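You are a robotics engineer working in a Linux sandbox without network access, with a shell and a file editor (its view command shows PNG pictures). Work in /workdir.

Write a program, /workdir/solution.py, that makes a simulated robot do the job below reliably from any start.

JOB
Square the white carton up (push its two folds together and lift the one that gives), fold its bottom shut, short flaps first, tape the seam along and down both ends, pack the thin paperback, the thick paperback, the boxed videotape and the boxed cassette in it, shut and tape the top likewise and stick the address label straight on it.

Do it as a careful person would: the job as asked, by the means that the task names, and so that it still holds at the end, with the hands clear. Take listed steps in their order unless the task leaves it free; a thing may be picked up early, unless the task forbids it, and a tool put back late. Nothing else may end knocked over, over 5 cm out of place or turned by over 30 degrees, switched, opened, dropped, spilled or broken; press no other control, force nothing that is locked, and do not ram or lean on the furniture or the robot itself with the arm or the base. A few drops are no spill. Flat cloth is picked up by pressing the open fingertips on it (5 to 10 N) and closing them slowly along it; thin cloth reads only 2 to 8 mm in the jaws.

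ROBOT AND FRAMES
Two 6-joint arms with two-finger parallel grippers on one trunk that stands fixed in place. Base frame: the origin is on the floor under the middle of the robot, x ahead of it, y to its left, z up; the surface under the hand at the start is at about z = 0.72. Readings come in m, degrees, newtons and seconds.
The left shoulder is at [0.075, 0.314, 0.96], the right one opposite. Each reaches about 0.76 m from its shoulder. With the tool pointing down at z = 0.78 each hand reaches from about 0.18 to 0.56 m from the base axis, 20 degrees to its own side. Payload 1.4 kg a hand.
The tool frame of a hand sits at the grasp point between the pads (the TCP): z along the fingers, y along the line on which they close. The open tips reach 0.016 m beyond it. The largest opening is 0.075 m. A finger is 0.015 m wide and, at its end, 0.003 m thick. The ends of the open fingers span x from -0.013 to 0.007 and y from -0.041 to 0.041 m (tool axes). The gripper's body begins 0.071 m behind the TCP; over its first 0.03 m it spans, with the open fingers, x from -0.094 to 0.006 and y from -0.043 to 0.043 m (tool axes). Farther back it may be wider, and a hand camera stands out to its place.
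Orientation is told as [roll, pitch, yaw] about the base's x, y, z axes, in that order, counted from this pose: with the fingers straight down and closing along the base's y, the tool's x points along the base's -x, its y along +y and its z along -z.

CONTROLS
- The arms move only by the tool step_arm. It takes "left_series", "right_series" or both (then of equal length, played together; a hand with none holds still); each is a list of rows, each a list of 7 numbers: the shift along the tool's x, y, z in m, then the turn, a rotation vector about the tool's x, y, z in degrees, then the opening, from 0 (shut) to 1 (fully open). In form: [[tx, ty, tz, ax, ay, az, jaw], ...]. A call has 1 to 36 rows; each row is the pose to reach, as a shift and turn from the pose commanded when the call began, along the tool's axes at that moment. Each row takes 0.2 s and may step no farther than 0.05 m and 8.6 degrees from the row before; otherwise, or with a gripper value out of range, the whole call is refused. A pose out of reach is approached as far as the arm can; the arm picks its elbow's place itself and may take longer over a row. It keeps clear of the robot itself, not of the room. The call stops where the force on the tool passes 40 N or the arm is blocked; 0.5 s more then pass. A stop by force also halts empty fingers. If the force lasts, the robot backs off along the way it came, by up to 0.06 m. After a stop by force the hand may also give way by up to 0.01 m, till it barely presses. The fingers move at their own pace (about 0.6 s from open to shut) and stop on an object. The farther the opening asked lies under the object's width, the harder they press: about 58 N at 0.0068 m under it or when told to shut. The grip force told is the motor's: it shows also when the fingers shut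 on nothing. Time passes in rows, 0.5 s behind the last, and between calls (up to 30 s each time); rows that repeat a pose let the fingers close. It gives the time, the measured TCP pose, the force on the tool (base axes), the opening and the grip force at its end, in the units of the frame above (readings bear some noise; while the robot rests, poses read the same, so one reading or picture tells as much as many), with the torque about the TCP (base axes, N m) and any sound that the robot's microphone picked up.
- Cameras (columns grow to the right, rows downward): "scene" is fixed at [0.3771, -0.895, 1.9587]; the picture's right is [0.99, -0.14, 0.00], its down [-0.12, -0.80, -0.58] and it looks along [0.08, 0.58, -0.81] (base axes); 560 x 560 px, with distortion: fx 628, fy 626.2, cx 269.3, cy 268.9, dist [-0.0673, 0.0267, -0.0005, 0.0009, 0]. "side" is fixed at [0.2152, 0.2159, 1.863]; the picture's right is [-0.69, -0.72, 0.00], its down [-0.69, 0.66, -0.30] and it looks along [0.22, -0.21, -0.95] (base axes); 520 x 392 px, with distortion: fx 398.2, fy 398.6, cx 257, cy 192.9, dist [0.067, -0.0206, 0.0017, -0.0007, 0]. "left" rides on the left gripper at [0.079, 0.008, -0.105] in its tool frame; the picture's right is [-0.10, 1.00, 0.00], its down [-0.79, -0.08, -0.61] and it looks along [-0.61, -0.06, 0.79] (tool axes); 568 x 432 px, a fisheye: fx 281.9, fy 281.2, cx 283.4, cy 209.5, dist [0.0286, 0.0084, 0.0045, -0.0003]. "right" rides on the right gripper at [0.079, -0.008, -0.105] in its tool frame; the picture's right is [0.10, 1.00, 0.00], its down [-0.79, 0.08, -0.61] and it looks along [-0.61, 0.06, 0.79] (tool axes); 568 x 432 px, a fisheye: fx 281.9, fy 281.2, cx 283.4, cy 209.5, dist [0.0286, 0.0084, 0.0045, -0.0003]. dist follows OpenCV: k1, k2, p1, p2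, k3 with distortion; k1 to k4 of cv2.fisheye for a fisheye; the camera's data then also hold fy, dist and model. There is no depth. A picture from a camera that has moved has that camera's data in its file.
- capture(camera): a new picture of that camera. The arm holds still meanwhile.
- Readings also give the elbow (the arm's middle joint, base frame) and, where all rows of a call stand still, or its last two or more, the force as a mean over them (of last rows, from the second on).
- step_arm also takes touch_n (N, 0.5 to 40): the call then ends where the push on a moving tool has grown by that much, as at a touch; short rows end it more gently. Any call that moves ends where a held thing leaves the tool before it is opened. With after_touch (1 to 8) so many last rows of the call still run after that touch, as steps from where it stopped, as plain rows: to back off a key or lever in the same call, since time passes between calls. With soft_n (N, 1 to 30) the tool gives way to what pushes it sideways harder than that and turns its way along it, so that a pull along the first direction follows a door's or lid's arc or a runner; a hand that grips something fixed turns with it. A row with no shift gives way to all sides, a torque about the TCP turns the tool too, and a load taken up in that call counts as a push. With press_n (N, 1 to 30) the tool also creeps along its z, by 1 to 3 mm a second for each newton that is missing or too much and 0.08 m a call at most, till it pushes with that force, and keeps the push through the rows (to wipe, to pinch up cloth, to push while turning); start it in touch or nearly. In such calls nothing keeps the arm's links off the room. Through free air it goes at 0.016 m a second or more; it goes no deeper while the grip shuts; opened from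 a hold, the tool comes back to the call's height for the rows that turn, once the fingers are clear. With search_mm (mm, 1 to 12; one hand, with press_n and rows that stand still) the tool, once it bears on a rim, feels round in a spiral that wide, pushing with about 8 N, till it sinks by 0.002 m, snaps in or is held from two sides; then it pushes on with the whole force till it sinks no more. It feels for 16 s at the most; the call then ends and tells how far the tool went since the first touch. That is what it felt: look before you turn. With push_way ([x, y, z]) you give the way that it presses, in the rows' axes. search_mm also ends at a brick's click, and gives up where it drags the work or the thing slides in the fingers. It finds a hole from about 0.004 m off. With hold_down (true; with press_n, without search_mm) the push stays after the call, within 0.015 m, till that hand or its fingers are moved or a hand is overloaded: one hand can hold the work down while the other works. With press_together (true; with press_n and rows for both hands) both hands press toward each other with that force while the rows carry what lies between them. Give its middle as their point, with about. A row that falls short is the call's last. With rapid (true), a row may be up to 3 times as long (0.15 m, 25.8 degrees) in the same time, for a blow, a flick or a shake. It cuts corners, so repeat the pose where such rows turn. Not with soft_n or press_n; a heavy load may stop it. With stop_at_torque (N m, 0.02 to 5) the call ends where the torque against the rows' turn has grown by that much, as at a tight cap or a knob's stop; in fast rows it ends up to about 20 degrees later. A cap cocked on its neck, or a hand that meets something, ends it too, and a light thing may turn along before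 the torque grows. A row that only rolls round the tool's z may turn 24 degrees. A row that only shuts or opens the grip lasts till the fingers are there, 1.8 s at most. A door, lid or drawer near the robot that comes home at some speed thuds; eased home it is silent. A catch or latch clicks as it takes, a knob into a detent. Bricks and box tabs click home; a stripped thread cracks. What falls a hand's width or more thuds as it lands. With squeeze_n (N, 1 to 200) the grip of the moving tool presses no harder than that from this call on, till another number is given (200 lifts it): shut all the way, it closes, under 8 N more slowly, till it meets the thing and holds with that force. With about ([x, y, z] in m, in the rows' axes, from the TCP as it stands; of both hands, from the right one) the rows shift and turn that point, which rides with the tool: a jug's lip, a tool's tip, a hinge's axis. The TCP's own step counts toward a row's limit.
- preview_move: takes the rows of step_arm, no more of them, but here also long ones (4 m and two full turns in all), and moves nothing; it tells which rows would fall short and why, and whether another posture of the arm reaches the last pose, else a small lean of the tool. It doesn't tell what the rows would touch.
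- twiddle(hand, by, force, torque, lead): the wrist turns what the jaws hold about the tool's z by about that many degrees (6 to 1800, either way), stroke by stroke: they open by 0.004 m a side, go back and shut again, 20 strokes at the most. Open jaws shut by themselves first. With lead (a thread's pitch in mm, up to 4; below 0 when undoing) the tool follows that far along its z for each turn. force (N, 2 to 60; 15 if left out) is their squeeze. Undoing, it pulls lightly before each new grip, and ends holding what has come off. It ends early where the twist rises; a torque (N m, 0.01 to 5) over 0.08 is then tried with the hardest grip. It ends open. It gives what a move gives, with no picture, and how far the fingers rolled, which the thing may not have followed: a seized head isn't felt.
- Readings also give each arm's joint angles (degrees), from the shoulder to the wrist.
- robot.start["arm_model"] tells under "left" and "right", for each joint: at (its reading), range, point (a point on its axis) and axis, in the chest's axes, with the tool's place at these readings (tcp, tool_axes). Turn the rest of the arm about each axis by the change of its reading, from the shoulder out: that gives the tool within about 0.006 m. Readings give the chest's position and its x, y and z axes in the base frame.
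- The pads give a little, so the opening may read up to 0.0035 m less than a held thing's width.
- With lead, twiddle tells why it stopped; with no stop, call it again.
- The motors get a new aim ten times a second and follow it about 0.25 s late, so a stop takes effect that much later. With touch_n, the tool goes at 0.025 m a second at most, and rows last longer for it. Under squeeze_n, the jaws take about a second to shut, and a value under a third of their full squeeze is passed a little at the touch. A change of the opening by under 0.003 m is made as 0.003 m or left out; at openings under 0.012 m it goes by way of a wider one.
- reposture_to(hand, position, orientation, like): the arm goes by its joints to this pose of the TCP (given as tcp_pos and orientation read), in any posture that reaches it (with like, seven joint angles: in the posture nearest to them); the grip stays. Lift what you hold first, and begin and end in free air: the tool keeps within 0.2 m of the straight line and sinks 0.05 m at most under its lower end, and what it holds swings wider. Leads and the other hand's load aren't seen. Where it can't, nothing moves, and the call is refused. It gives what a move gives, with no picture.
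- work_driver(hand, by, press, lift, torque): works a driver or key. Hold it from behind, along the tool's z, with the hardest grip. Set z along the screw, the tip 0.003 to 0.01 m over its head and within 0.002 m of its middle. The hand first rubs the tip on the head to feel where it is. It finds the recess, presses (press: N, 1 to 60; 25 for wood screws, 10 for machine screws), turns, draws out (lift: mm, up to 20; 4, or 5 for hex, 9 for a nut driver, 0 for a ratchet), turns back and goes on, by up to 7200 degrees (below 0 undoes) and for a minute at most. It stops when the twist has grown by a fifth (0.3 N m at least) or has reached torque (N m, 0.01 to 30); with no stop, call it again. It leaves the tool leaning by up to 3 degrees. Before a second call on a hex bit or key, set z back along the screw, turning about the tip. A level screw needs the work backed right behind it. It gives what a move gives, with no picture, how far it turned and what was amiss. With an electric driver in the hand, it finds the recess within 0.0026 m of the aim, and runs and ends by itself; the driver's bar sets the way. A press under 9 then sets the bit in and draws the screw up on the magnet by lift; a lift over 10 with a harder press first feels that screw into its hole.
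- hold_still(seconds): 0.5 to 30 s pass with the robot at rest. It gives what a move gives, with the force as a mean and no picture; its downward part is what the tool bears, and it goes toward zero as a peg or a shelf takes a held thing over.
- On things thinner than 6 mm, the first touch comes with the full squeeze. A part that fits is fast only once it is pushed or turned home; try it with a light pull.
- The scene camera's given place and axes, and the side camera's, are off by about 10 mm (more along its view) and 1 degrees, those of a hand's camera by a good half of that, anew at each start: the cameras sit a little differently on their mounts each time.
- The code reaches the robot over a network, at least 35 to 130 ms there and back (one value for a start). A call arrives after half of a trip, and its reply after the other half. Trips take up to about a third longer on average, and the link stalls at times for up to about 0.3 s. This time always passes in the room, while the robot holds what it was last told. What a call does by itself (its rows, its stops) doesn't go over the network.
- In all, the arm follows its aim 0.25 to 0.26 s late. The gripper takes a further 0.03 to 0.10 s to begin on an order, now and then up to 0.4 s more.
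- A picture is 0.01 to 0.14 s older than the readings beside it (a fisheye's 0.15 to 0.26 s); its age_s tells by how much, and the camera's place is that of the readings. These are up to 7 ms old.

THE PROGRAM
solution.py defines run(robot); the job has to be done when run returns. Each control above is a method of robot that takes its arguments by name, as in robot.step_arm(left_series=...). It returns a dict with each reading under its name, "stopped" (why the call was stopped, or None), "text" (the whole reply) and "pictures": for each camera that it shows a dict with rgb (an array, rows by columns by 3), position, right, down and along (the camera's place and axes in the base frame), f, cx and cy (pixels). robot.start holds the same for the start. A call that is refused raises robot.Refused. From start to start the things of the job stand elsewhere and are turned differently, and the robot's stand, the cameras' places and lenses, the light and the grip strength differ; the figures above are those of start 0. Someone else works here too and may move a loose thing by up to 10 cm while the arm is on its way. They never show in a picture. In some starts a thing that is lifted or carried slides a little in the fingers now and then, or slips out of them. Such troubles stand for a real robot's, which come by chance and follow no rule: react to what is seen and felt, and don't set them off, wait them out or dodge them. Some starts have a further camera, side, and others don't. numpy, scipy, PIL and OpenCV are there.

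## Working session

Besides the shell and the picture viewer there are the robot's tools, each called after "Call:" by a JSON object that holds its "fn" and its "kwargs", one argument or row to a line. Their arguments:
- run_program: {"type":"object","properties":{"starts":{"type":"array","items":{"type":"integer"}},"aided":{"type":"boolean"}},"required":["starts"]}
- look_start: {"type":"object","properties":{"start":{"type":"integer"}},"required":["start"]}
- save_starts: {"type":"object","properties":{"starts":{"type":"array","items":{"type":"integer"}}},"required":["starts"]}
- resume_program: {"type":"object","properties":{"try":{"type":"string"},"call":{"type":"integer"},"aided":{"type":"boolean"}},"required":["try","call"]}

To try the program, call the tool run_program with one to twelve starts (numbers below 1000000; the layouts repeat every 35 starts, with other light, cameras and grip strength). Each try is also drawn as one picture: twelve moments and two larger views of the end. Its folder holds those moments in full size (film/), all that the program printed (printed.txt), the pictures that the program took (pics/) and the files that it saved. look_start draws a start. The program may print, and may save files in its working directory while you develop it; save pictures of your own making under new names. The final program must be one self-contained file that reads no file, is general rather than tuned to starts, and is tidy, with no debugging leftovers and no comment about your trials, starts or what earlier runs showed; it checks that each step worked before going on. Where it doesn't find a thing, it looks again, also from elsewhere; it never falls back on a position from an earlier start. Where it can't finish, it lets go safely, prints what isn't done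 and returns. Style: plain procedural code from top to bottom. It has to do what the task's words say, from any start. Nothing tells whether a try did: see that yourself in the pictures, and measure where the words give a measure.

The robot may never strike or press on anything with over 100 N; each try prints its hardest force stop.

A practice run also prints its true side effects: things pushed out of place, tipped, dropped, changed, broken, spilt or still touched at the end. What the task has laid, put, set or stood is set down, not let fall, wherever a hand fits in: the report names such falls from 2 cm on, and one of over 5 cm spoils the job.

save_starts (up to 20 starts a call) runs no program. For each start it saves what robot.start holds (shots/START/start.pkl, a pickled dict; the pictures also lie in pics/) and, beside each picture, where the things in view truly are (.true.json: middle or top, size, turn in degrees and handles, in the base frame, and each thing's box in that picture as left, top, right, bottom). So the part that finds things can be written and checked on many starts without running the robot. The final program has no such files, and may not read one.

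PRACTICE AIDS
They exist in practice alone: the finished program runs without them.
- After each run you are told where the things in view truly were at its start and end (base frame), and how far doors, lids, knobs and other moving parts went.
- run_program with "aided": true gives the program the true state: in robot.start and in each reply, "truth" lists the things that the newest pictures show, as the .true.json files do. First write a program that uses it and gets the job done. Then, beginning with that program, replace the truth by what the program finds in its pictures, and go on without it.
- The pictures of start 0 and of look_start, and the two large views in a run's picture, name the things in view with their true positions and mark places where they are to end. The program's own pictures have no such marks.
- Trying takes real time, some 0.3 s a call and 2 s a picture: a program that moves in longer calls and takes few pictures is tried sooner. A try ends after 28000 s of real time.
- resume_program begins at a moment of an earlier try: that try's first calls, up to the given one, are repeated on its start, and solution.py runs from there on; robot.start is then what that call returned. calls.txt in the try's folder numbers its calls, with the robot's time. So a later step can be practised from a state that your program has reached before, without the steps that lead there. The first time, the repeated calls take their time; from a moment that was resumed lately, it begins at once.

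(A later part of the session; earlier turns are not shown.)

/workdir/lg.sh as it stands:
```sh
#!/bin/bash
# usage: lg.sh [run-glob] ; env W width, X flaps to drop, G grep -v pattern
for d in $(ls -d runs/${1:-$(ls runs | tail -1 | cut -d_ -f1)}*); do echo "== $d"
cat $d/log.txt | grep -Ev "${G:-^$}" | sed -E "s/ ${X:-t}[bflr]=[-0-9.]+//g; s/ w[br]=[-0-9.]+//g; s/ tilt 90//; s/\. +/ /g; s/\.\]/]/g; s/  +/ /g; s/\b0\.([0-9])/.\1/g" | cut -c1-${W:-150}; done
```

Call:
{"fn": "run_program", "kwargs": {
  "starts": [0,2,3,4,5,6],
  "aided": true
}}

```text
start 0: the program crashed; ended at 459 s after 298 calls; force stops 0; side effects: post gun is still touched; post carton back bottom is still touched; picture: runs/091_start0/film.png
truly, at the start (base frame, m): white carton middle [0.461, 0.038, 0.722], turned -67.0 degrees; thin paperback middle [0.429, 0.401, 0.782], turned -59.0 degrees; white carton inside top [0.409, 0.016, 0.798], turned -67.0 degrees; thick paperback middle [0.457, 0.353, 0.783], turned -59.0 degrees; boxed videotape middle [0.488, 0.302, 0.78], turned -59.0 degrees; boxed cassette middle [0.515, 0.257, 0.763], turned -59.0 degrees; address label middle [0.405, -0.487, 0.803], turned -84.0 degrees; white carton front bottom flap middle [0.368, -0.002, 0.722], turned to 0.0 degrees (shut 90.0, open 0.0); white carton left bottom flap middle [0.358, 0.032, 0.728], turned to 0.0 degrees (shut 90.0, open 0.0); white carton back bottom flap middle [0.428, -0.14, 0.731], turned to 0.0 degrees (shut 90.0, open 0.0); white carton right bottom flap middle [0.445, -0.17, 0.724], turned to -0.0 degrees (shut 90.0, open 0.0); white carton left wall middle [0.447, 0.071, 0.728], turned to 2.0 degrees (shut 90.0, open 0.0); white carton back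 wall middle [0.521, -0.099, 0.731], turned to 178.0 degrees (shut 90.0, open 0.0); white carton right wall middle [0.535, -0.132, 0.724], turned to 2.0 degrees (shut 90.0, open 0.0); blue tape gun middle [0.454, -0.339, 0.757], turned 8.0 degrees; order rack middle [0.472, 0.329, 0.735], turned -59.0 degrees
truly, at the end (base frame, m): white carton middle [0.435, -0.065, 0.859], turned -45.0 degrees; thin paperback middle [0.429, 0.401, 0.782], turned -59.0 degrees; white carton inside top [0.49, -0.011, 0.916], turned -45.0 degrees; thick paperback middle [0.457, 0.353, 0.783], turned -59.0 degrees; boxed videotape middle [0.488, 0.302, 0.78], turned -59.0 degrees; boxed cassette middle [0.515, 0.257, 0.763], turned -59.0 degrees; address label middle [0.405, -0.487, 0.803], turned -84.0 degrees; white carton left bottom flap middle [0.438, 0.041, 0.918], turned to 89.7 degrees (shut 90.0, open 0.0); blue tape gun middle [0.387, 0.103, 1.096], turned -64.0 degrees; white carton left wall middle [0.411, 0.068, 0.859], turned to 90.0 degrees (shut 90.0, open 0.0); white carton back bottom flap middle [0.517, 0.016, 0.922], turned to 90.0 degrees (shut 90.0, open 0.0); white carton back wall middle [0.544, 0.043, 0.859], turned to 90.0 degrees (shut 90.0, open 0.0); white carton front bottom flap middle [0.454, -0.047, 0.95], turned to 43.1 degrees (shut 90.0, open 0.0); white carton left top flap middle [0.411, 0.069, 0.761], turned to -0.7 degrees (shut 90.0, open 0.0); white carton right bottom flap middle [0.541, -0.064, 0.919], turned to 89.7 degrees (shut 90.0, open 0.0); white carton back top flap middle [0.544, 0.042, 0.758], turned to 1.4 degrees (shut 90.0, open 0.0)
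truly, parts that move: white carton front bottom flap turns from 90 (shut) to 0 (open) degrees: 0 at the start, -4.1 to 90.3 on the way, 43.1 at the end; white carton left bottom flap turns from 90 (shut) to 0 (open) degrees: 0 at the start, -0.7 to 105.8 on the way, 89.7 at the end; white carton back bottom flap turns from 90 (shut) to 0 (open) degrees: 0 at the start, -11.6 to 90.3 on the way, 90 at the end; white carton right bottom flap turns from 90 (shut) to 0 (open) degrees: -0 at the start, -0 to 116.5 on the way, 89.7 at the end; white carton left wall turns from 90 (shut) to 0 (open) degrees: 2 at the start, 2 to 135.1 on the way, 90 at the end; white carton back wall turns from 90 (shut) to 0 (open) degrees: 178 at the start, 45 to 178 on the way, 90 at the end; white carton right wall turns from 90 (shut) to 0 (open) degrees: 2 at the start, 2 to 135.1 on the way, 89.9 at the end; white carton left top flap turns from 90 (shut) to 0 (open) degrees: 0 at the start, -0.8 to 0 on the way, -0.7 at the end
Traceback (most recent call last):
  File "solution.py", line 2276, in run
    stage()
    ~~~~~^^
  File "solution.py", line 2259, in tape_end
    tape_seam()
    ~~~~~~~~~^^
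  File "solution.py", line 1685, in tape_seam
    roll((0.112, 0.028, 24, 0, 0), (0.138, 0.022, 48, 0, 0), (0.14, -0.014, 64, 0, 0), step=0.015)
    ~~~~^^^^^^^^^^^^^^^^^^^^^^^^^^^^^^^^^^^^^^^^^^^^^^^^^^^^^^^^^^^^^^^^^^^^^^^^^^^^^^^^^^^^^^^^^^
  File "solution.py", line 1632, in roll
    raise Trouble("the tape gun was stopped: " + reply["stopped"])
<run_path>.Trouble: the tape gun was stopped: out of reach

start 2: the program ran to its end; ended at 1157 s after 807 calls; force stops 4, the hardest at 52 N; side effects: none; picture: runs/091_start2/film.png
truly, at the start (base frame, m): white carton middle [0.394, 0.095, 0.722], turned -90.0 degrees; thin paperback middle [0.353, 0.474, 0.782], turned -88.0 degrees; white carton inside top [0.337, 0.095, 0.798], turned -90.0 degrees; thick paperback middle [0.356, 0.418, 0.783], turned -88.0 degrees; boxed videotape middle [0.358, 0.359, 0.78], turned -88.0 degrees; boxed cassette middle [0.361, 0.306, 0.763], turned -88.0 degrees; address label middle [0.345, -0.398, 0.803], turned -90.0 degrees; blue tape gun middle [0.409, -0.256, 0.757], turned 2.0 degrees; label feeder middle [0.371, -0.398, 0.765], turned -90.0 degrees; taping board middle [0.41, -0.33, 0.724], turned -90.0 degrees; white carton right wall middle [0.394, -0.09, 0.724], turned to 2.0 degrees (shut 90.0, open 0.0); white carton right top flap middle [0.492, -0.09, 0.724], turned to -0.0 degrees (shut 90.0, open 0.0); white carton right bottom flap middle [0.297, -0.09, 0.724], turned to -0.0 degrees (shut 90.0, open 0.0); white carton back wall middle [0.394, -0.055, 0.731], turned to 178.0 degrees (shut 90.0, open 0.0); order rack middle [0.357, 0.39, 0.735], turned -88.0 degrees; white carton back top flap middle [0.496, -0.055, 0.731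], turned to 0.0 degrees (shut 90.0, open 0.0)
truly, at the end (base frame, m): white carton middle [0.353, 0.244, 0.785], turned -62.0 degrees; address label middle [0.312, 0.127, 0.85], turned -84.0 degrees; white carton front top flap middle [0.319, 0.227, 0.848], turned to 90.0 degrees (shut 90.0, open 0.0); white carton back top flap middle [0.251, 0.191, 0.848], turned to 90.2 degrees (shut 90.0, open 0.0); white carton right top flap middle [0.319, 0.143, 0.844], turned to 89.9 degrees (shut 90.0, open 0.0); white carton left top flap middle [0.251, 0.274, 0.844], turned to 89.9 degrees (shut 90.0, open 0.0); white carton back wall middle [0.217, 0.173, 0.785], turned to 90.3 degrees (shut 90.0, open 0.0); white carton right wall middle [0.336, 0.11, 0.785], turned to 89.7 degrees (shut 90.0, open 0.0); white carton left wall middle [0.233, 0.308, 0.785], turned to 89.7 degrees (shut 90.0, open 0.0); blue tape gun middle [0.412, -0.257, 0.757], turned 0.0 degrees; label feeder middle [0.368, -0.397, 0.765], turned -87.0 degrees; taping board middle [0.412, -0.33, 0.724], turned -90.0 degrees; order rack middle [0.354, 0.439, 0.735], turned -98.0 degrees
truly, parts that move: white carton right wall turns from 90 (shut) to 0 (open) degrees: 2 at the start, 2 to 135.1 on the way, 89.7 at the end; white carton right top flap turns from 90 (shut) to 0 (open) degrees: -0 at the start, -1.5 to 94.1 on the way, 89.9 at the end; white carton right bottom flap turns from 90 (shut) to 0 (open) degrees: -0 at the start, -0.5 to 123.3 on the way, 89.7 at the end; white carton back wall turns from 90 (shut) to 0 (open) degrees: 178 at the start, 45 to 178 on the way, 90.3 at the end; white carton back top flap turns from 90 (shut) to 0 (open) degrees: 0 at the start, -1.2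 to 90.3 on the way, 90.2 at the end; white carton back bottom flap turns from 90 (shut) to 0 (open) degrees: 0 at the start, -32.3 to 90.3 on the way, 90 at the end; white carton front bottom flap turns from 90 (shut) to 0 (open) degrees: 0 at the start, -0.6 to 90.3 on the way, 90.1 at the end; white carton left bottom flap turns from 90 (shut) to 0 (open) degrees: 0 at the start, -1.4 to 104.8 on the way, 89.7 at the end

start 3: the program crashed; ended at 301 s after 175 calls; force stops 0; side effects: none; picture: runs/091_start3/film.png
truly, at the start (base frame, m): white carton middle [0.452, -0.087, 0.722], turned -86.0 degrees; thin paperback middle [0.428, 0.308, 0.782], turned -31.0 degrees; white carton inside top [0.395, -0.092, 0.798], turned -86.0 degrees; thick paperback middle [0.476, 0.28, 0.783], turned -31.0 degrees; boxed videotape middle [0.527, 0.249, 0.78], turned -31.0 degrees; boxed cassette middle [0.573, 0.223, 0.763], turned -31.0 degrees; address label middle [0.419, -0.56, 0.803], turned -85.0 degrees; white carton left bottom flap middle [0.352, -0.06, 0.728], turned to 0.0 degrees (shut 90.0, open 0.0); white carton front bottom flap middle [0.351, -0.095, 0.722], turned to 0.0 degrees (shut 90.0, open 0.0); white carton back bottom flap middle [0.362, -0.245, 0.731], turned to 0.0 degrees (shut 90.0, open 0.0); white carton left wall middle [0.449, -0.052, 0.728], turned to 2.0 degrees (shut 90.0, open 0.0); white carton back wall middle [0.463, -0.237, 0.731], turned to 178.0 degrees (shut 90.0, open 0.0); white carton left top flap middle [0.546, -0.045, 0.728], turned to 0.0 degrees (shut 90.0, open 0.0); white carton front top flap middle [0.553, -0.08, 0.722], turned to 0.0 degrees (shut 90.0, open 0.0); white carton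 back top flap middle [0.564, -0.229, 0.731], turned to 0.0 degrees (shut 90.0, open 0.0); order rack middle [0.5, 0.265, 0.735], turned -31.0 degrees
truly, at the end (base frame, m): white carton middle [0.682, 0.03, 0.859], turned -1.0 degrees; thin paperback middle [0.428, 0.308, 0.782], turned -28.0 degrees; white carton inside top [0.684, 0.106, 0.916], turned -1.0 degrees; thick paperback middle [0.476, 0.28, 0.783], turned -28.0 degrees; boxed videotape middle [0.527, 0.249, 0.78], turned -28.0 degrees; boxed cassette middle [0.573, 0.223, 0.763], turned -28.0 degrees; address label middle [0.419, -0.56, 0.803], turned -85.0 degrees; white carton left bottom flap middle [0.579, 0.109, 0.956], turned to -0.5 degrees (shut 90.0, open 0.0); white carton left wall middle [0.579, 0.109, 0.859], turned to 84.6 degrees (shut 90.0, open 0.0); white carton left top flap middle [0.579, 0.109, 0.762], turned to 0.1 degrees (shut 90.0, open 0.0); white carton front bottom flap middle [0.682, 0.03, 0.96], turned to 1.3 degrees (shut 90.0, open 0.0); white carton front top flap middle [0.682, 0.029, 0.758], turned to -1.1 degrees (shut 90.0, open 0.0); white carton back wall middle [0.7, 0.182, 0.859], turned to 95.4 degrees (shut 90.0, open 0.0); white carton back bottom flap middle [0.7, 0.185, 0.96], turned to -4.1 degrees (shut 90.0, open 0.0); white carton back top flap middle [0.7, 0.181, 0.758], turned to 1.1 degrees (shut 90.0, open 0.0); order rack middle [0.5, 0.266, 0.735], turned -31.0 degrees
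truly, parts that move: white carton left bottom flap turns from 90 (shut) to 0 (open) degrees: 0 at the start, -1.4 to 1.8 on the way, -0.5 at the end; white carton front bottom flap turns from 90 (shut) to 0 (open) degrees: 0 at the start, 0 to 1.4 on the way, 1.3 at the end; white carton back bottom flap turns from 90 (shut) to 0 (open) degrees: 0 at the start, -20.3 to 0 on the way, -4.1 at the end; white carton left wall turns from 90 (shut) to 0 (open) degrees: 2 at the start, 2 to 135.1 on the way, 84.6 at the end; white carton back wall turns from 90 (shut) to 0 (open) degrees: 178 at the start, 45 to 178 on the way, 95.4 at the end; white carton left top flap turns from 90 (shut) to 0 (open) degrees: 0 at the start, -0.2 to 0.1 on the way, 0.1 at the end; white carton front top flap turns from 90 (shut) to 0 (open) degrees: 0 at the start, -1.3 to 1 on the way, -1.1 at the end; white carton back top flap turns from 90 (shut) to 0 (open) degrees: 0 at the start, 0 to 1.7 on the way, 1.1 at the end
Traceback (most recent call last):
  File "solution.py", line 2282, in run
    raise Trouble(name)
<run_path>.Trouble: near bottom flap

start 4: the program ran to its end; ended at 1027 s after 702 calls; force stops 0; side effects: none; picture: runs/091_start4/film.png
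truly, at the start (base frame, m): white carton middle [0.453, 0.102, 0.722], turned -101.0 degrees; thin paperback middle [0.474, 0.432, 0.782], turned -22.0 degrees; white carton inside top [0.397, 0.113, 0.798], turned -101.0 degrees; thick paperback middle [0.526, 0.411, 0.783], turned -22.0 degrees; boxed videotape middle [0.581, 0.388, 0.78], turned -22.0 degrees; boxed cassette middle [0.63, 0.368, 0.763], turned -22.0 degrees; address label middle [0.398, -0.471, 0.803], turned -92.0 degrees; white carton back bottom flap middle [0.324, -0.025, 0.731], turned to 0.0 degrees (shut 90.0, open 0.0); white carton right bottom flap middle [0.321, -0.061, 0.724], turned to -0.0 degrees (shut 90.0, open 0.0); white carton back wall middle [0.423, -0.045, 0.731], turned to 178.0 degrees (shut 90.0, open 0.0); white carton front bottom flap middle [0.353, 0.122, 0.722], turned to 0.0 degrees (shut 90.0, open 0.0); white carton right wall middle [0.416, -0.08, 0.724], turned to 2.0 degrees (shut 90.0, open 0.0); white carton left bottom flap middle [0.364, 0.155, 0.728], turned to 0.0 degrees (shut 90.0, open 0.0); white carton left wall middle [0.46, 0.136, 0.728], turned to 2.0 degrees (shut 90.0, open 0.0); white carton back top flap middle [0.523, -0.065, 0.731], turned to 0.0 degrees (shut 90.0, open 0.0); white carton right top flap middle [0.512, -0.099, 0.724], turned to -0.0 degrees (shut 90.0, open 0.0)
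truly, at the end (base frame, m): white carton middle [0.505, 0.064, 0.785], turned -105.0 degrees; address label middle [0.414, 0.089, 0.85], turned -15.0 degrees; white carton back top flap middle [0.393, 0.093, 0.848], turned to 90.0 degrees (shut 90.0, open 0.0); white carton left top flap middle [0.45, 0.154, 0.844], turned to 89.8 degrees (shut 90.0, open 0.0); white carton back wall middle [0.356, 0.103, 0.785], turned to 90.1 degrees (shut 90.0, open 0.0); white carton front top flap middle [0.468, 0.073, 0.848], turned to 90.1 degrees (shut 90.0, open 0.0); white carton right top flap middle [0.412, 0.012, 0.844], turned to 89.8 degrees (shut 90.0, open 0.0); white carton left wall middle [0.459, 0.191, 0.785], turned to 89.9 degrees (shut 90.0, open 0.0); white carton right wall middle [0.402, -0.025, 0.785], turned to 89.9 degrees (shut 90.0, open 0.0); blue tape gun middle [0.465, -0.33, 0.757], turned 0.0 degrees; label feeder middle [0.424, -0.472, 0.765], turned -92.0 degrees; taping board middle [0.466, -0.405, 0.724], turned -92.0 degrees; order rack middle [0.548, 0.402, 0.735], turned -26.0 degrees
truly, parts that move: white carton back bottom flap turns from 90 (shut) to 0 (open) degrees: 0 at the start, -10.9 to 90.3 on the way, 90 at the end; white carton right bottom flap turns from 90 (shut) to 0 (open) degrees: -0 at the start, -1.1 to 120.1 on the way, 89.7 at the end; white carton back wall turns from 90 (shut) to 0 (open) degrees: 178 at the start, 45 to 178 on the way, 90.1 at the end; white carton front bottom flap turns from 90 (shut) to 0 (open) degrees: 0 at the start, -1.7 to 90.3 on the way, 90.1 at the end; white carton right wall turns from 90 (shut) to 0 (open) degrees: 2 at the start, 2 to 135.1 on the way, 89.9 at the end; white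 carton left bottom flap turns from 90 (shut) to 0 (open) degrees: 0 at the start, -0.4 to 107.5 on the way, 89.7 at the end; white carton left wall turns from 90 (shut) to 0 (open) degrees: 2 at the start, 2 to 135.1 on the way, 89.9 at the end; white carton back top flap turns from 90 (shut) to 0 (open) degrees: 0 at the start, -1.1 to 90.3 on the way, 90 at the end

start 5: the program ran to its end; ended at 1059 s after 721 calls; force stops 0; side effects: none; picture: runs/091_start5/film.png
truly, at the start (base frame, m): thin paperback middle [0.488, 0.433, 0.782], turned -137.0 degrees; white carton inside top [0.372, 0.08, 0.798], turned -99.0 degrees; thick paperback middle [0.447, 0.395, 0.783], turned -137.0 degrees; boxed videotape middle [0.404, 0.354, 0.78], turned -137.0 degrees; boxed cassette middle [0.365, 0.318, 0.763], turned -137.0 degrees; address label middle [0.346, -0.41, 0.803], turned -90.0 degrees; white carton back bottom flap middle [0.306, -0.061, 0.731], turned to 0.0 degrees (shut 90.0, open 0.0); white carton back wall middle [0.406, -0.077, 0.731], turned to 178.0 degrees (shut 90.0, open 0.0); white carton front bottom flap middle [0.328, 0.087, 0.722], turned to 0.0 degrees (shut 90.0, open 0.0); white carton left bottom flap middle [0.337, 0.121, 0.728], turned to 0.0 degrees (shut 90.0, open 0.0); white carton left wall middle [0.434, 0.106, 0.728], turned to 2.0 degrees (shut 90.0, open 0.0); order rack middle [0.427, 0.375, 0.735], turned -137.0 degrees; white carton back top flap middle [0.506, -0.092, 0.731], turned to 0.0 degrees (shut 90.0, open 0.0); white carton right top flap middle [0.497, -0.126, 0.724], turned to -0.0 degrees (shut 90.0, open 0.0); blue tape gun middle [0.408, -0.268, 0.757], turned 2.0 degrees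; white carton front top flap middle [0.529, 0.056, 0.722], turned to 0.0 degrees (shut 90.0, open 0.0)
truly, at the end (base frame, m): white carton middle [0.489, 0.049, 0.785], turned -98.0 degrees; address label middle [0.396, 0.065, 0.851], turned -9.0 degrees; white carton left top flap middle [0.423, 0.133, 0.844], turned to 89.7 degrees (shut 90.0, open 0.0); white carton back top flap middle [0.374, 0.065, 0.848], turned to 89.9 degrees (shut 90.0, open 0.0); white carton left wall middle [0.428, 0.17, 0.785], turned to 89.8 degrees (shut 90.0, open 0.0); white carton back wall middle [0.336, 0.07, 0.785], turned to 90.2 degrees (shut 90.0, open 0.0); white carton front top flap middle [0.451, 0.054, 0.848], turned to 90.0 degrees (shut 90.0, open 0.0); white carton right top flap middle [0.402, -0.013, 0.844], turned to 89.7 degrees (shut 90.0, open 0.0); white carton right wall middle [0.397, -0.051, 0.785], turned to 89.8 degrees (shut 90.0, open 0.0); blue tape gun middle [0.419, -0.272, 0.757], turned 0.0 degrees; label feeder middle [0.372, -0.41, 0.765], turned -90.0 degrees; taping board middle [0.41, -0.342, 0.724], turned -90.0 degrees; order rack middle [0.427, 0.376, 0.735], turned -137.0 degrees
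truly, parts that move: white carton back bottom flap turns from 90 (shut) to 0 (open) degrees: 0 at the start, -24.6 to 90.3 on the way, 90 at the end; white carton back wall turns from 90 (shut) to 0 (open) degrees: 178 at the start, 45 to 178 on the way, 90.2 at the end; white carton front bottom flap turns from 90 (shut) to 0 (open) degrees: 0 at the start, -2.5 to 90.3 on the way, 90 at the end; white carton left bottom flap turns from 90 (shut) to 0 (open) degrees: 0 at the start, -1.5 to 106.5 on the way, 89.7 at the end; white carton left wall turns from 90 (shut) to 0 (open) degrees: 2 at the start, 2 to 135.1 on the way, 89.8 at the end; white carton back top flap turns from 90 (shut) to 0 (open) degrees: 0 at the start, -1.4 to 90.3 on the way, 89.9 at the end; white carton right top flap turns from 90 (shut) to 0 (open) degrees: -0 at the start, -3.9 to 94.1 on the way, 89.7 at the end; white carton front top flap turns from 90 (shut) to 0 (open) degrees: 0 at the start, -12.8 to 90.3 on the way, 90 at the end

start 6: the program crashed; ended at 430 s after 278 calls; force stops 0; side effects: post gun is still touched; post carton back bottom is still touched; picture: runs/091_start6/film.png
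truly, at the start (base frame, m): white carton middle [0.381, 0.2, 0.722], turned 13.0 degrees; thin paperback middle [0.46, 0.446, 0.782], turned 126.0 degrees; white carton inside top [0.393, 0.145, 0.798], turned 13.0 degrees; thick paperback middle [0.427, 0.491, 0.783], turned 126.0 degrees; boxed videotape middle [0.392, 0.539, 0.78], turned 126.0 degrees; boxed cassette middle [0.36, 0.582, 0.763], turned 126.0 degrees; address label middle [0.381, -0.376, 0.803], turned -79.0 degrees; label feeder middle [0.407, -0.371, 0.765], turned -79.0 degrees; blue tape gun middle [0.415, -0.224, 0.757], turned 13.0 degrees; taping board middle [0.431, -0.296, 0.724], turned -79.0 degrees; order rack middle [0.411, 0.513, 0.735], turned 126.0 degrees; orange t-shirt middle [0.741, -0.402, 0.752], its own corners (two of the hem, then the upper outer ends) [[0.745, -0.481, 0.721], [0.737, -0.409, 0.721], [0.839, -0.353, 0.721], [0.664, -0.457, 0.721]], the middle of its top edge [0.763, -0.318, 0.725], 20% lying open; white carton left top flap middle [0.326, 0.288, 0.728], turned to 0.0 degrees (shut 90.0, open 0.0); white carton front top flap middle [0.359, 0.299, 0.722], turned to 0.0 degrees (shut 90.0, open 0.0); white carton left bottom flap middle [0.368, 0.098, 0.728], turned to 0.0 degrees (shut 90.0, open 0.0); white carton front bottom flap middle [0.403, 0.101, 0.722], turned to 0.0 degrees (shut 90.0, open 0.0)
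truly, at the end (base frame, m): white carton middle [0.367, -0.048, 0.859], turned -51.0 degrees; thin paperback middle [0.461, 0.446, 0.782], turned 135.0 degrees; white carton inside top [0.426, 0.001, 0.916], turned -51.0 degrees; thick paperback middle [0.427, 0.491, 0.783], turned 135.0 degrees; boxed videotape middle [0.392, 0.539, 0.78], turned 135.0 degrees; boxed cassette middle [0.361, 0.582, 0.763], turned 135.0 degrees; address label middle [0.381, -0.376, 0.803], turned -79.0 degrees; white carton left bottom flap middle [0.379, 0.058, 0.918], turned to 90.0 degrees (shut 90.0, open 0.0); blue tape gun middle [0.298, 0.149, 1.074], turned -52.0 degrees; white carton left wall middle [0.355, 0.088, 0.859], turned to 89.9 degrees (shut 90.0, open 0.0); white carton back bottom flap middle [0.456, 0.026, 0.922], turned to 90.2 degrees (shut 90.0, open 0.0); white carton back wall middle [0.486, 0.05, 0.859], turned to 90.1 degrees (shut 90.0, open 0.0); white carton front bottom flap middle [0.396, -0.023, 0.922], turned to 90.3 degrees (shut 90.0, open 0.0); white carton left top flap middle [0.355, 0.088, 0.761], turned to -0.0 degrees (shut 90.0, open 0.0); white carton right bottom flap middle [0.473, -0.056, 0.918], turned to 90.0 degrees (shut 90.0, open 0.0); white carton back top flap middle [0.485, 0.049, 0.758], turned to 1.0 degrees (shut 90.0, open 0.0)
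truly, parts that move: white carton left top flap turns from 90 (shut) to 0 (open) degrees: 0 at the start, 0 to 0 on the way, -0 at the end; white carton front top flap turns from 90 (shut) to 0 (open) degrees: 0 at the start, -0.6 to 1.6 on the way, 1.1 at the end; white carton left bottom flap turns from 90 (shut) to 0 (open) degrees: 0 at the start, -0.4 to 104.6 on the way, 90 at the end; white carton front bottom flap turns from 90 (shut) to 0 (open) degrees: 0 at the start, -3.3 to 90.3 on the way, 90.3 at the end; white carton left wall turns from 90 (shut) to 0 (open) degrees: 2 at the start, 2 to 135 on the way, 89.9 at the end; white carton back wall turns from 90 (shut) to 0 (open) degrees: 178 at the start, 45 to 178 on the way, 90.1 at the end; white carton back top flap turns from 90 (shut) to 0 (open) degrees: 0 at the start, -0.3 to 1.9 on the way, 1 at the end; white carton back bottom flap turns from 90 (shut) to 0 (open) degrees: 0 at the start, -9.8 to 90.3 on the way, 90.2 at the end
Traceback (most recent call last):
  File "solution.py", line 2276, in run
    stage()
    ~~~~~^^
  File "solution.py", line 2259, in tape_end
    tape_seam()
    ~~~~~~~~~^^
  File "solution.py", line 1685, in tape_seam
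    roll((0.112, 0.028, 24, 0, 0), (0.138, 0.022, 48, 0, 0), (0.14, -0.014, 64, 0, 0), step=0.015)
    ~~~~^^^^^^^^^^^^^^^^^^^^^^^^^^^^^^^^^^^^^^^^^^^^^^^^^^^^^^^^^^^^^^^^^^^^^^^^^^^^^^^^^^^^^^^^^^
  File "solution.py", line 1632, in roll
    raise Trouble("the tape gun was stopped: " + reply["stopped"])
<run_path>.Trouble: the tape gun was stopped: out of reach
```

```bash
cd /workdir; W=170 G="^   L |~~|^       " ./lg.sh 091_start0 | tail -75
```

```text
 room -.0118 [ .483 -.033 .72 ] -67.0
 slid to [ .3942 -.0516 .72 ] -106.6057
 find flat carton [ .41 -.062] -95.6 .17
 room -.0054 [ .4102 -.0616 .72 ] -95.6057
 slid to [ .427 -.0433 .72 ] -110.0642
 find flat carton [ .426 -.048] -112.1 .21
 room .0082 [ .426 -.0483 .72 ] -112.0642
#### mark placed call 63 t 101.6
 T 40 t=119.5: C[.451, -.017, .723] yaw -111.0 tilt 0; bb=0 bl=0 br=0 wl=41.7
 span .3496
 fit [ .4015 -.1081 .7981] -110.9991 91.8222 .8974
 T after t=149.0: C[.411, -.108, .722] yaw -111.0 tilt 0; bb=0 bf=.4 bl=0 br=0 wl=91.7
#### mark square call 88 t 149.0
 stand [ .03 40 28 ] .025 [ .44 -.03 .858] 130.0 .0077
 !! call 100 step_arm stopped in row 3 (left hand): the held thing left the tool; the commanded pose is now the measured one
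 width .0079
 [stood] t=172.9 n=111 at [436 -28 858] az 125.3 sh 87 fl [-2 2 -1 -1] seen .79 | err [ 0 -0 -0] -1.7 | b-1 f0 l0 l86 r0
#### mark stood call 111 t 172.9
 carry [ .44 -.03 130 36 40 0 36 40 0 ] .02
 [squeezed] t=188.3 n=122 at [436 -28 859] az 124.7 sh 86 fl [-1 3 -0 -1] seen .76 | err [ 1 1 -1] -3.3 | f0 l0 l85 r0
 [carried] t=202.5 n=130 at [442 -30 860] az 132.2 sh 82 fl [-1 2 -0 -0] seen .73 | err [2 0 1] -1.8 | b-1 f0 l0 l82 r0
 flap 0 .0029
#### mark near bottom flap call 139 t 219.0
 [creased 0] t=222.5 n=145 at [440 -31 860] az 129.2 sh 84 fl [21 0 1 0] seen .75 | err [-1 1 1] -1.8 | b-2 f-1 l24 l83 r0
 flap 2 .0029
 [creased 2] t=237.3 n=156 at [445 -35 860] az 129.3 sh 83 fl [21 1 24 1] seen .77 | err [-0 -1 2] -.7 | b-4 f-1 l24 l83 r25
 [bear] t=243.6 n=160 at [446 -37 860] az 128.1 sh 88 fl [105 -3 24 -0] seen .91 | err [ 0 -0 1] -.9 | b-4 f-1 l104 l88 r26
 [pressed] t=250.4 n=163 at [447 -35 860] az 128.9 sh 88 fl [105 -3 110 -1] seen .90 | err [-0 -1 1] .9 | b-4 f-1 l104 l88 r116
 [slid] t=253.1 n=166 at [447 -36 860] az 128.4 sh 88 fl [107 -4 110 -1] seen .93 | err [-1 -1 1] .3 | b-4 f-1 l104 l88 r94
 [plugged] t=257.2 n=171 at [444 -32 860] az 128.0 sh 88 fl [107 1 110 -1] seen .97 | err [-1 -1 1] -.0 | b-4 f-1 l101 l87 r106
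 flap 3 .0026
 lean 73
 [78] t=271.8 n=180 at [444 -32 860] az 128.0 sh 88 fl [107 1 110 -1] seen .97 | err [-0 -3 1] -.0 tilt 89 | b74 f-1 l88 l87 r89
#### mark three bottom flaps call 182 t 290.5
 [creased] t=295.7 n=188 at [462 -23 859] az 129.0 sh 88 fl [85 1 88 43] seen .75 | err [-1 -2 0] -.1 | b42 f-1 l83 l87 r88
 flap 1 .0024
 lean 76
 [78] t=308.6 n=199 at [462 -23 859] az 129.0 sh 88 fl [85 1 88 43] seen .75 | err [ 2 3 -3] -1.1 | b35 f75 l89 l89 r89
 [creased] t=332.8 n=207 at [452 -33 859] az 127.2 sh 90 fl [87 45 88 33] seen .82 | err [-1 -0 0] -.8 | b35 f43 l87 l89 r86
 flap 3 .0026
 lean 70
 [78] t=344.7 n=218 at [452 -33 859] az 127.2 sh 90 fl [87 45 88 33] seen .82 | err [ 1 6 -1] -1.8 | b76 f43 l89 l90 r89
 [creased] t=368.5 n=226 at [471 -17 858] az 130.1 sh 91 fl [88 46 88 42] seen .77 | err [-2 -1 -0] -.9 | b43 f43 l86 l90 r86
#### mark last bottom flap call 226 t 368.5
 parking [-.19 .0075 32.5254] .02
 find gun [ .353 -.387] 6.5 .33
 room at gun .0022
 G taken n 237 handle [ 355 -388 757] 7.0 0 w .0218 grip [19 0 -5] true [17 -1 -5] rot [-0 -0 -.1] err [-6 1 3] q [-13 41 107 35 91 -19]
 G carried .025 n 239 handle [ 262 -423 780] 38.0 1 w .0218 grip [19 0 -5] true [16 1 -4] rot [ 0 .2 -.3] err [-4 3 -1] q [-19 22 133 28 91 -56]
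#### mark parked call 241 t 387.6
 [creased] t=390.5 n=247 at [471 -16 858] az 130.1 sh 90 fl [87 44 88 42] seen .83 | err [-2 -1 -1] -1.0 | b43 f43 l86 l90 r86
 [held] t=399.6 n=257 at [473 -16 858] az 130.0 sh 91 fl [90 88 90 85] seen .94 | err [-1 -1 -1] -1.0 | b90 f90 l90 l90 r90
#### mark held call 257 t 399.6
 find gun [ .266 -.427] 39.0 .29
 room at gun .0216
 G taken n 264 handle [ 265 -425 757] 39.0 0 w .0218 grip [39 0 -4] true [38 -1 -3] rot [ 0 -0 .2] err [-3 0 0] q [-35 21 142 17 88 107]
 see gun [ -1.2 -.4 -26.7] .6684 .0218
 G lifted n 266 handle [ 268 -423 856] 39.0 18 w .0218 grip [38 0 -4] true [36 -0 7] rot [-0 8.3 .3] err [ 0 2 -2] q [-34 3 134 43 88 107]
 see gun [ .7 -.6 -2.9] .473 .0218
 see gun [ .4 -.6 -1.1] .4611 .0218
 R 271 [-145 -55 -64 0 0] is [-176 -45 -109] [-180 -19 -115] beta -42 trim [8 8 8] carton [1 1 1] -49.0
 R 273 [-126 -55 -64 4 0] is [-141 -38 -99] [-146 -13 -113] beta -39 trim [ 8 16 16] carton [1 1 1] -49.0
 R 275 [-126 -25 -64 4 0] is [-141 -33 -71] [-145 -8 -87] beta -38 trim [ 8 20 20] carton [1 1 1] -49.0
 R 277 [-126 3 -62 4 0] is [-148 -34 -40] [-152 -9 -56] beta -35 trim [ 8 20 20] carton [1 1 1] -49.0
 see gun [-4.3 -1.2 8.7] .6111 .0218
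 R 280 [-102 33 0 0 0] is [-89 49 51] [-87 69 57] beta 0 trim [ 0 12 12] carton [1 1 1] -49.0
 R 282 [-100 16 0 0 -4] is [-99 26 16] [-95 45 18] beta -1 trim [-1 4 12] carton [1 1 1] -49.0
 R 284 [-70 16 3 0 -4] is [-70 18 16] [-70 37 18] beta 3 trim [-1 -4 12] carton [1 1 1] -49.0
 R 286 [-30 16 3 0 -4] is [-33 9 16] [-32 27 18] beta 3 trim [ 1 -10 12] carton [1 1 1] -49.0
 R 288 [15 16 3 0 -4] is [13 1 17] [14 21 18] beta 4 trim [ 2 -11 12] carton [1 1 1] -49.0
 side hold [ .0846 155.8399 60.1847 -76.682 ] -.021
 [hold] t=451.2 n=293 at [472 -16 858] az 130.2 sh 90 fl [90 88 90 86] seen 1.00 | err [ 0 -1 -1] -.8 | b90 f89 l90 l90 r90
#### mark hold call 293 t 451.2
 R 295 [60 16 12 0 -4] is [67 -3 22] [68 16 23] beta 11 trim [-2 -9 12] carton [-0 1 1] -49.0
 R 297 [110 16 20 0 -4] is [118 -2 19] [121 19 22] beta 19 trim [-8 -7 12] carton [-0 1 1] -49.0
```

```bash
cd /workdir && W=170 G="^   L |~~|^       " ./lg.sh 091_start6 | tail -70
```

```text
 room -.4089 [.456 .218 .72 ] 13.25
 slid to [.4798 .1649 .72 ] -41.75
 find flat carton [.491 .156] -40.2 .15
 room -.1595 [.4908 .1559 .72 ] -40.25
 slid to [.4954 .1388 .72 ] -79.8641
 find flat carton [.498 .133] -79.1 .14
 room .0162 [.4984 .1328 .72 ] -79.1141
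#### mark placed call 63 t 104.0
 T 40 t=124.2: C[.491, .168, .723] yaw -79.0 tilt 1; bb=.3 bf=.1 bl=0 br=.1 wl=40.8
 span .3517
 fit [.5113 .0631 .7985] -82.1509 87.257 .8801
 T after t=154.3: C[.51, .066, .722] yaw -82.0 tilt 0; bb=.3 bf=.2 bl=0 br=.1 wl=87.2
#### mark square call 91 t 154.3
 stand [ .03 39.2235 28.0924] .0248 [.439 .0102 .858 ] 130.1477 .0273
 width .0078
 [stood] t=181.1 n=111 at [449 19 858] az 129.0 sh 84 fl [2 3 2 1] seen .84 | err [-1 -1 -1] -1.0 | b2 f0 l0 l84 r0
#### mark stood call 111 t 181.1
 flap 0 .0028
#### mark near bottom flap call 126 t 200.5
 [creased 0] t=204.4 n=132 at [450 26 858] az 130.8 sh 84 fl [21 -2 1 1] seen .76 | err [-1 -0 -1] -.1 | b1 f-1 l23 l83 r0
 flap 2 .003
 [creased 2] t=219.1 n=143 at [456 26 858] az 130.0 sh 85 fl [20 -2 26 -2] seen .85 | err [-1 -0 -2] .1 | b-2 f-1 l23 l84 r24
 [bear] t=225.2 n=147 at [455 24 858] az 129.0 sh 88 fl [106 2 26 -2] seen .91 | err [-2 2 -1] 1.0 | b-1 f-1 l105 l88 r24
 [pressed] t=232.3 n=150 at [455 25 857] az 128.2 sh 88 fl [106 -2 110 -3] seen .90 | err [-1 1 -1] .2 | b-1 f-1 l104 l88 r120
 [slid] t=234.9 n=153 at [454 25 857] az 128.4 sh 87 fl [106 2 110 -3] seen .92 | err [-1 1 -2] .5 | b-1 f-1 l104 l88 r92
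 [plugged] t=239.8 n=159 at [451 30 857] az 128.7 sh 88 fl [106 -0 110 -2] seen .91 | err [-1 1 -2] .7 | b-1 f-1 l102 l88 r107
 flap 3 .0028
 lean 70
 [78] t=254.9 n=168 at [451 30 857] az 128.7 sh 88 fl [106 -0 110 -2] seen .91 | err [-2 -1 -2] .7 | b75 f-1 l88 l87 r89
#### mark three bottom flaps call 170 t 273.6
 carry [ .438 .01 130.238 31.237 37.174 1.267 30.609 40.625 -.45 ] .0182
 [squeezed] t=292.2 n=181 at [473 41 856] az 130.4 sh 88 fl [89 -1 88 42] seen .87 | err [-1 1 -2] -.6 | b42 f-1 l84 l87 r88
 [carried] t=306.0 n=189 at [439 13 857] az 130.9 sh 87 fl [88 -0 83 43] seen .79 | err [ 2 -1 -2] -.0 | b42 f-1 l84 l87 r88
 [creased] t=306.0 n=189 at [439 13 857] az 130.9 sh 87 fl [88 -0 83 43] seen .79 | err [ 2 -1 -2] -.0 | b42 f-1 l84 l87 r88
 flap 1 .0025
 lean 76
 [78] t=318.5 n=200 at [439 13 857] az 130.9 sh 87 fl [88 -0 83 43] seen .79 | err [ 4 2 -4] -1.0 | b35 f76 l89 l90 r89
 [creased] t=342.1 n=208 at [427 1 857] az 129.1 sh 89 fl [88 43 85 36] seen .80 | err [ 1 0 -2] .1 | b36 f43 l87 l90 r86
#### mark last bottom flap call 208 t 342.1
 parking [-.1884 -.0059 43.0648] .0187
 find gun [ .328 -.262] 12.5 .29
 room at gun .0157
 G taken n 216 handle [ 330 -262 757] 13.0 0 w .0219 grip [18 0 -4] true [16 1 -4] rot [ 0 -.1 .7] err [-3 0 2] q [ 9 34 119 28 90 -4]
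 G carried .025 n 218 handle [ 248 -336 783] 54.0 1 w .0219 grip [18 0 -4] true [17 -0 -4] rot [ 0 -.2 .3] err [-1 2 1] q [ 4 13 144 25 90 -50]
#### mark parked call 220 t 359.4
 [creased] t=362.2 n=226 at [427 1 857] az 129.2 sh 90 fl [89 44 83 35] seen .82 | err [ 1 1 -2] .3 | b36 f43 l87 l90 r86
 [held] t=372.0 n=237 at [428 2 856] az 128.5 sh 90 fl [90 91 90 90] seen .80 | err [ 1 -1 -2] -.5 | b90 f90 l90 l90 r90
#### mark held call 237 t 372.0
 find gun [ .253 -.338] 55.3 .27
 room at gun .0191
 G taken n 244 handle [ 253 -338 757] 56.0 0 w .0219 grip [41 0 -3] true [40 -0 -3] rot [ 0 -.1 .3] err [-1 2 1] q [-14 14 154 13 88 111]
 see gun [-2 -1.7 .5] .607 .0219
 G lifted n 246 handle [ 255 -340 858] 56.0 1 w .0219 grip [39 0 -3] true [39 -0 -4] rot [ 0 -.3 .1] err [ 1 -3 -0] q [-14 -9 144 45 89 111]
 see gun [ .7 -1.8 -1.1] .5929 .0219
 see gun [-.2 -1.6 .3] .591 .0219
 R 251 [-145 -55 -64 0 0] is [-141 3 -51] [-144 3 -52] beta -66 trim [-3 -1 -3] carton [-1 1 2] -51.0
 R 253 [-126 -55 -64 4 0] is [-124 2 -56] [-127 3 -54] beta -66 trim [-3 -3 -2] carton [-1 1 2] -51.0
 R 255 [-126 -25 -64 4 0] is [-125 -1 -26] [-126 0 -23] beta -66 trim [-3 -2 -2] carton [-1 1 2] -51.0
 R 257 [-126 3 -62 4 0] is [-116 4 13] [-118 5 14] beta -66 trim [-3 -5 -9] carton [-1 1 2] -51.0
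 see gun [-.3 -1.8 .3] .6073 .0219
 R 260 [-102 33 0 0 0] is [-102 -7 29] [-100 -9 31] beta -1 trim [-3 1 -6] carton [-1 1 2] -51.0
 R 262 [-100 16 0 0 -4] is [-101 -2 17] [-99 -3 18] beta 0 trim [-3 2 -6] carton [-1 1 2] -51.0
 R 264 [-70 16 3 0 -4] is [-75 -5 16] [-75 -5 17] beta 3 trim [ 1 5 -6] carton [-1 1 2] -51.0
 R 266 [-30 16 3 0 -4] is [-32 -1 16] [-33 -1 17] beta 4 trim [ 2 5 -6] carton [-1 1 2] -51.0
 R 268 [15 16 3 0 -4] is [14 -0 17] [10 -1 17] beta 5 trim [ 3 6 -6] carton [-1 1 2] -51.0
 side hold [ .088 167.096 59.5653 -99.5304] -.0183
 [hold] t=421.4 n=273 at [426 1 857] az 128.8 sh 91 fl [90 90 90 92] seen .94 | err [-0 1 -2] -.1 | b90 f90 l90 l90 r90
#### mark hold call 273 t 421.4
 R 275 [60 16 12 0 -4] is [66 3 16] [64 2 16] beta 12 trim [-1 4 -6] carton [ 0 -1 2] -51.0
 R 277 [110 16 20 0 -4] is [108 1 15] [107 -0 16] beta 20 trim [ 0 3 -6] carton [ 0 -1 2] -51.0
```

```bash
cd /workdir && W=170 G="^   L |~~|^       " ./lg.sh 091_start3 | tail -32; W=190 G="^   L |~~|^       | R |see gun" ./lg.sh 091_start2 | tail -n +12 | grep -nE "!!|AGAIN|mark|carr|locate|  A |label|pinch|hold" | tail -62
```

```text
 find flat carton [ .445 -.157] -84.5 .22
 find board [ .469 -.48 ] 5.8 .11
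 find gun [ .371 -.439] 8.0 .14
 find label [ .412 -.556] 5.5 .37
 find rack [.486 .269] -119.8 .31
#### mark found call 29 t 39.0
 room -.0286 [ .445 -.157 .72 ] -84.5
 slid to [ .3983 -.1187 .72 ] -101.7217
 find flat carton [ .403 -.121] -100.5 .14
 room .0088 [ .4033 -.1207 .72 ] -100.4717
#### mark placed call 46 t 80.8
 T 40 t=98.3: C[.423, -.091, .724] yaw -100.0 tilt 1; bb=0 bl=0 br=-0 wl=41.6
 span .3509
 fit [ .3883 -.1933 .7988] -101.7619 89.7356 .8627
 T after t=127.5: C[.399, -.196, .722] yaw -102.0 tilt 0; bb=0 bf=.1 bl=-0 br=-0 wl=88.9
#### mark square call 72 t 127.5
 stand [ .0283 40.2309 29.5374] .0242 [ .44 -.03 .858] 130.0 .0131
 !! call 84 step_arm stopped in row 3 (left hand): the held thing left the tool; the commanded pose is now the measured one
 width .0031
 [stood] t=153.2 n=95 at [560 36 859] az 128.9 sh 91 fl [ 3 1 -2 -3] seen .66 | err [ 1 -1 -4] -.6 | b-4 f0 l-1 l91 r-0
#### mark stood call 95 t 153.2
 carry [ .424 -.012 125.712 41.747 25.126 -3.834 41.221 42.217 -5.406] -.0076
 AGAIN near bottom flap the carton was moved
 locate again .3955
 locate again .2637
 locate again .4033
 carry [ .41 -.003 124.773 39.849 28.922 1.442 23.986 45.339 .13 ] -.0079
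 AGAIN near bottom flap the carton was moved
 carry [ .391 -.055 120.442 35.502 37.381 -5.007 21.899 55.568 -7.371] -.0131
 AGAIN near bottom flap the carton was moved
 carry [ .366 .025 126.951 -1.056 9.977 5.406 57.652 4.588 -1.877] -.1119
 AGAIN near bottom flap the carton was moved
1:#### mark placed call 46 t 76.6
6:#### mark square call 73 t 126.1
10: AGAIN stood the carton is not stood up
14:#### mark stood call 117 t 187.9
16:#### mark near bottom flap call 132 t 206.4
28:#### mark three bottom flaps call 184 t 288.9
29: carry [ .44 -.029 130.186 36 40 0 36 40 0 ] .02
31: [carried] t=321.3 n=203 at [442 -28 853] az 131.0 sh 87 fl [83 2 88 44] seen .66 | err [ 9 4 -5] 1.9 | b42 f-0 l84 l88 r88
37:#### mark last bottom flap call 222 t 359.2
42: G carried .025 n 234 handle [ 448 -266 785] -61.0 1 w .0218 grip [20 0 -4] true [12 -0 -7] rot [-0 .1 3 ] err [ 0 -2 1] q [-2 43 94 43 90 59]
43:#### mark parked call 236 t 378.7
46:#### mark held call 252 t 392.5
49: !! call 262 step_arm stopped in row 3 (right hand): the force on the tool passed its limit at 49 N (the readings are from after the stop); the commanded pose is now the me
56: side hold [ .1182 167.4604 62.1416 -66.7554] .0017
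57: [hold] t=465.2 n=310 at [429 -34 853] az 128.5 sh 90 fl [90 86 90 87] seen .96 | err [ 7 5 -7] 1.4 | b90 f90 l90 l90 r90
58:#### mark hold call 310 t 465.2
60:#### mark bottom taped call 341 t 512.4
61: carry [ .44 -.03 130 36 40 0 36 40 0 ] .02
63: [carried] t=543.3 n=360 at [443 -29 854] az 130.8 sh 90 fl [90 89 90 82] seen .74 | err [ 7 4 -5] 1.7 | b90 f90 l90 l90 r90
64: carry [ .434 .008 88.79 35.749 75.591 .283 27.927 64.125 1.016] .0165
66: [carried] t=575.4 n=373 at [434 8 796] az -91.1 sh 90 fl [ 1 -1 10 1] seen .80 | err [-3 -3 14] 1.8 tilt 180 | f90 l90
67:#### mark laid call 373 t 575.4
71:#### mark turned call 393 t 601.1
82:#### mark over call 425 t 631.5
85:#### mark thin paperback call 435 t 647.4
93:#### mark over call 456 t 667.5
96:#### mark thick paperback call 466 t 685.3
105:#### mark over call 490 t 707.5
108:#### mark boxed videotape call 500 t 724.1
116:#### mark over call 520 t 742.4
119:#### mark boxed cassette call 530 t 757.9
121:#### mark near top flap call 545 t 777.2
132:#### mark three top flaps call 588 t 847.6
138:#### mark last top flap call 613 t 892.2
139:#### mark parked call 613 t 892.2
142:#### mark held call 630 t 905.1
147: side hold [ .0863 153.6782 56.4804 -78.0118] .0158
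148: [hold] t=959.8 n=671 at [452 -32 781] az 129.3 sh 90 fl [90 90 90 86] seen .98 | err [13 5 -5] 2.2 | b90 f90 l90 l90 r90
149:#### mark hold call 671 t 959.8
151:#### mark top taped call 700 t 1005.1
155: G carried .025 n 712 handle [ 313 -272 781] .0 1 w .0218 grip [18 0 -2] true [12 1 -0] rot [-0 .1 2.7] err [-3 0 1] q [ 6 27 122 34 89 6]
156:#### mark gun back call 714 t 1025.7
157: carry [ .41 -.02 90.644 33.987 41.615 0 35.132 35.123 -.07 ] -.0016
158: !! call 721 step_arm stopped in row 12 (left hand): the force on the tool passed its limit at 46 N (the readings are from after the stop); the commanded pose is now the me
160: [carried] t=1049.7 n=735 at [365 64 782] az 132.9 sh 90 fl [90 88 90 87] seen .79 | err [12 10 -3] 1.9 | b90 f90 l90 l90 r90
161: carry [ .411 -.016 84.795 33.594 40.607 -.066 35.838 18.521 -.033] -.0021
162: !! call 736 step_arm stopped in row 12 (left hand): the force on the tool passed its limit at 52 N (the readings are from after the stop); the commanded pose is now the me
164: [carried] t=1072.1 n=750 at [369 64 783] az 131.7 sh 91 fl [90 87 90 88] seen .76 | err [13 9 -3] 1.6 | b90 f90 l90 l90 r90
165: carry [ .41 -.023 86.869 33.141 40.678 -.719 34.948 37.299 -1.654] -.0017
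166: !! call 751 step_arm stopped in row 11 (left hand): the force on the tool passed its limit at 47 N (the readings are from after the stop); the commanded pose is now the me
168: [carried] t=1092.5 n=765 at [374 62 782] az 131.0 sh 91 fl [90 87 90 88] seen .77 | err [13 9 -4] 1.9 | b90 f90 l90 l90 r90
169: find label [ .337 -.395] 3.2 .61
170: label (array([ .337, -.395, .72 ]), 3.25)
172: pinch [32.9442 33.7161] -.0008
174:#### mark peeled call 777 t 1108.4
176: [labelled] t=1157.0 n=807 at [281 214 783] az 117.9 sh 88 fl [90 89 90 89] seen .59 | err [11 17 -4] 1.8 | b90 f90 l90 l90 r90
178:#### mark label call 807 t 1157.0
```

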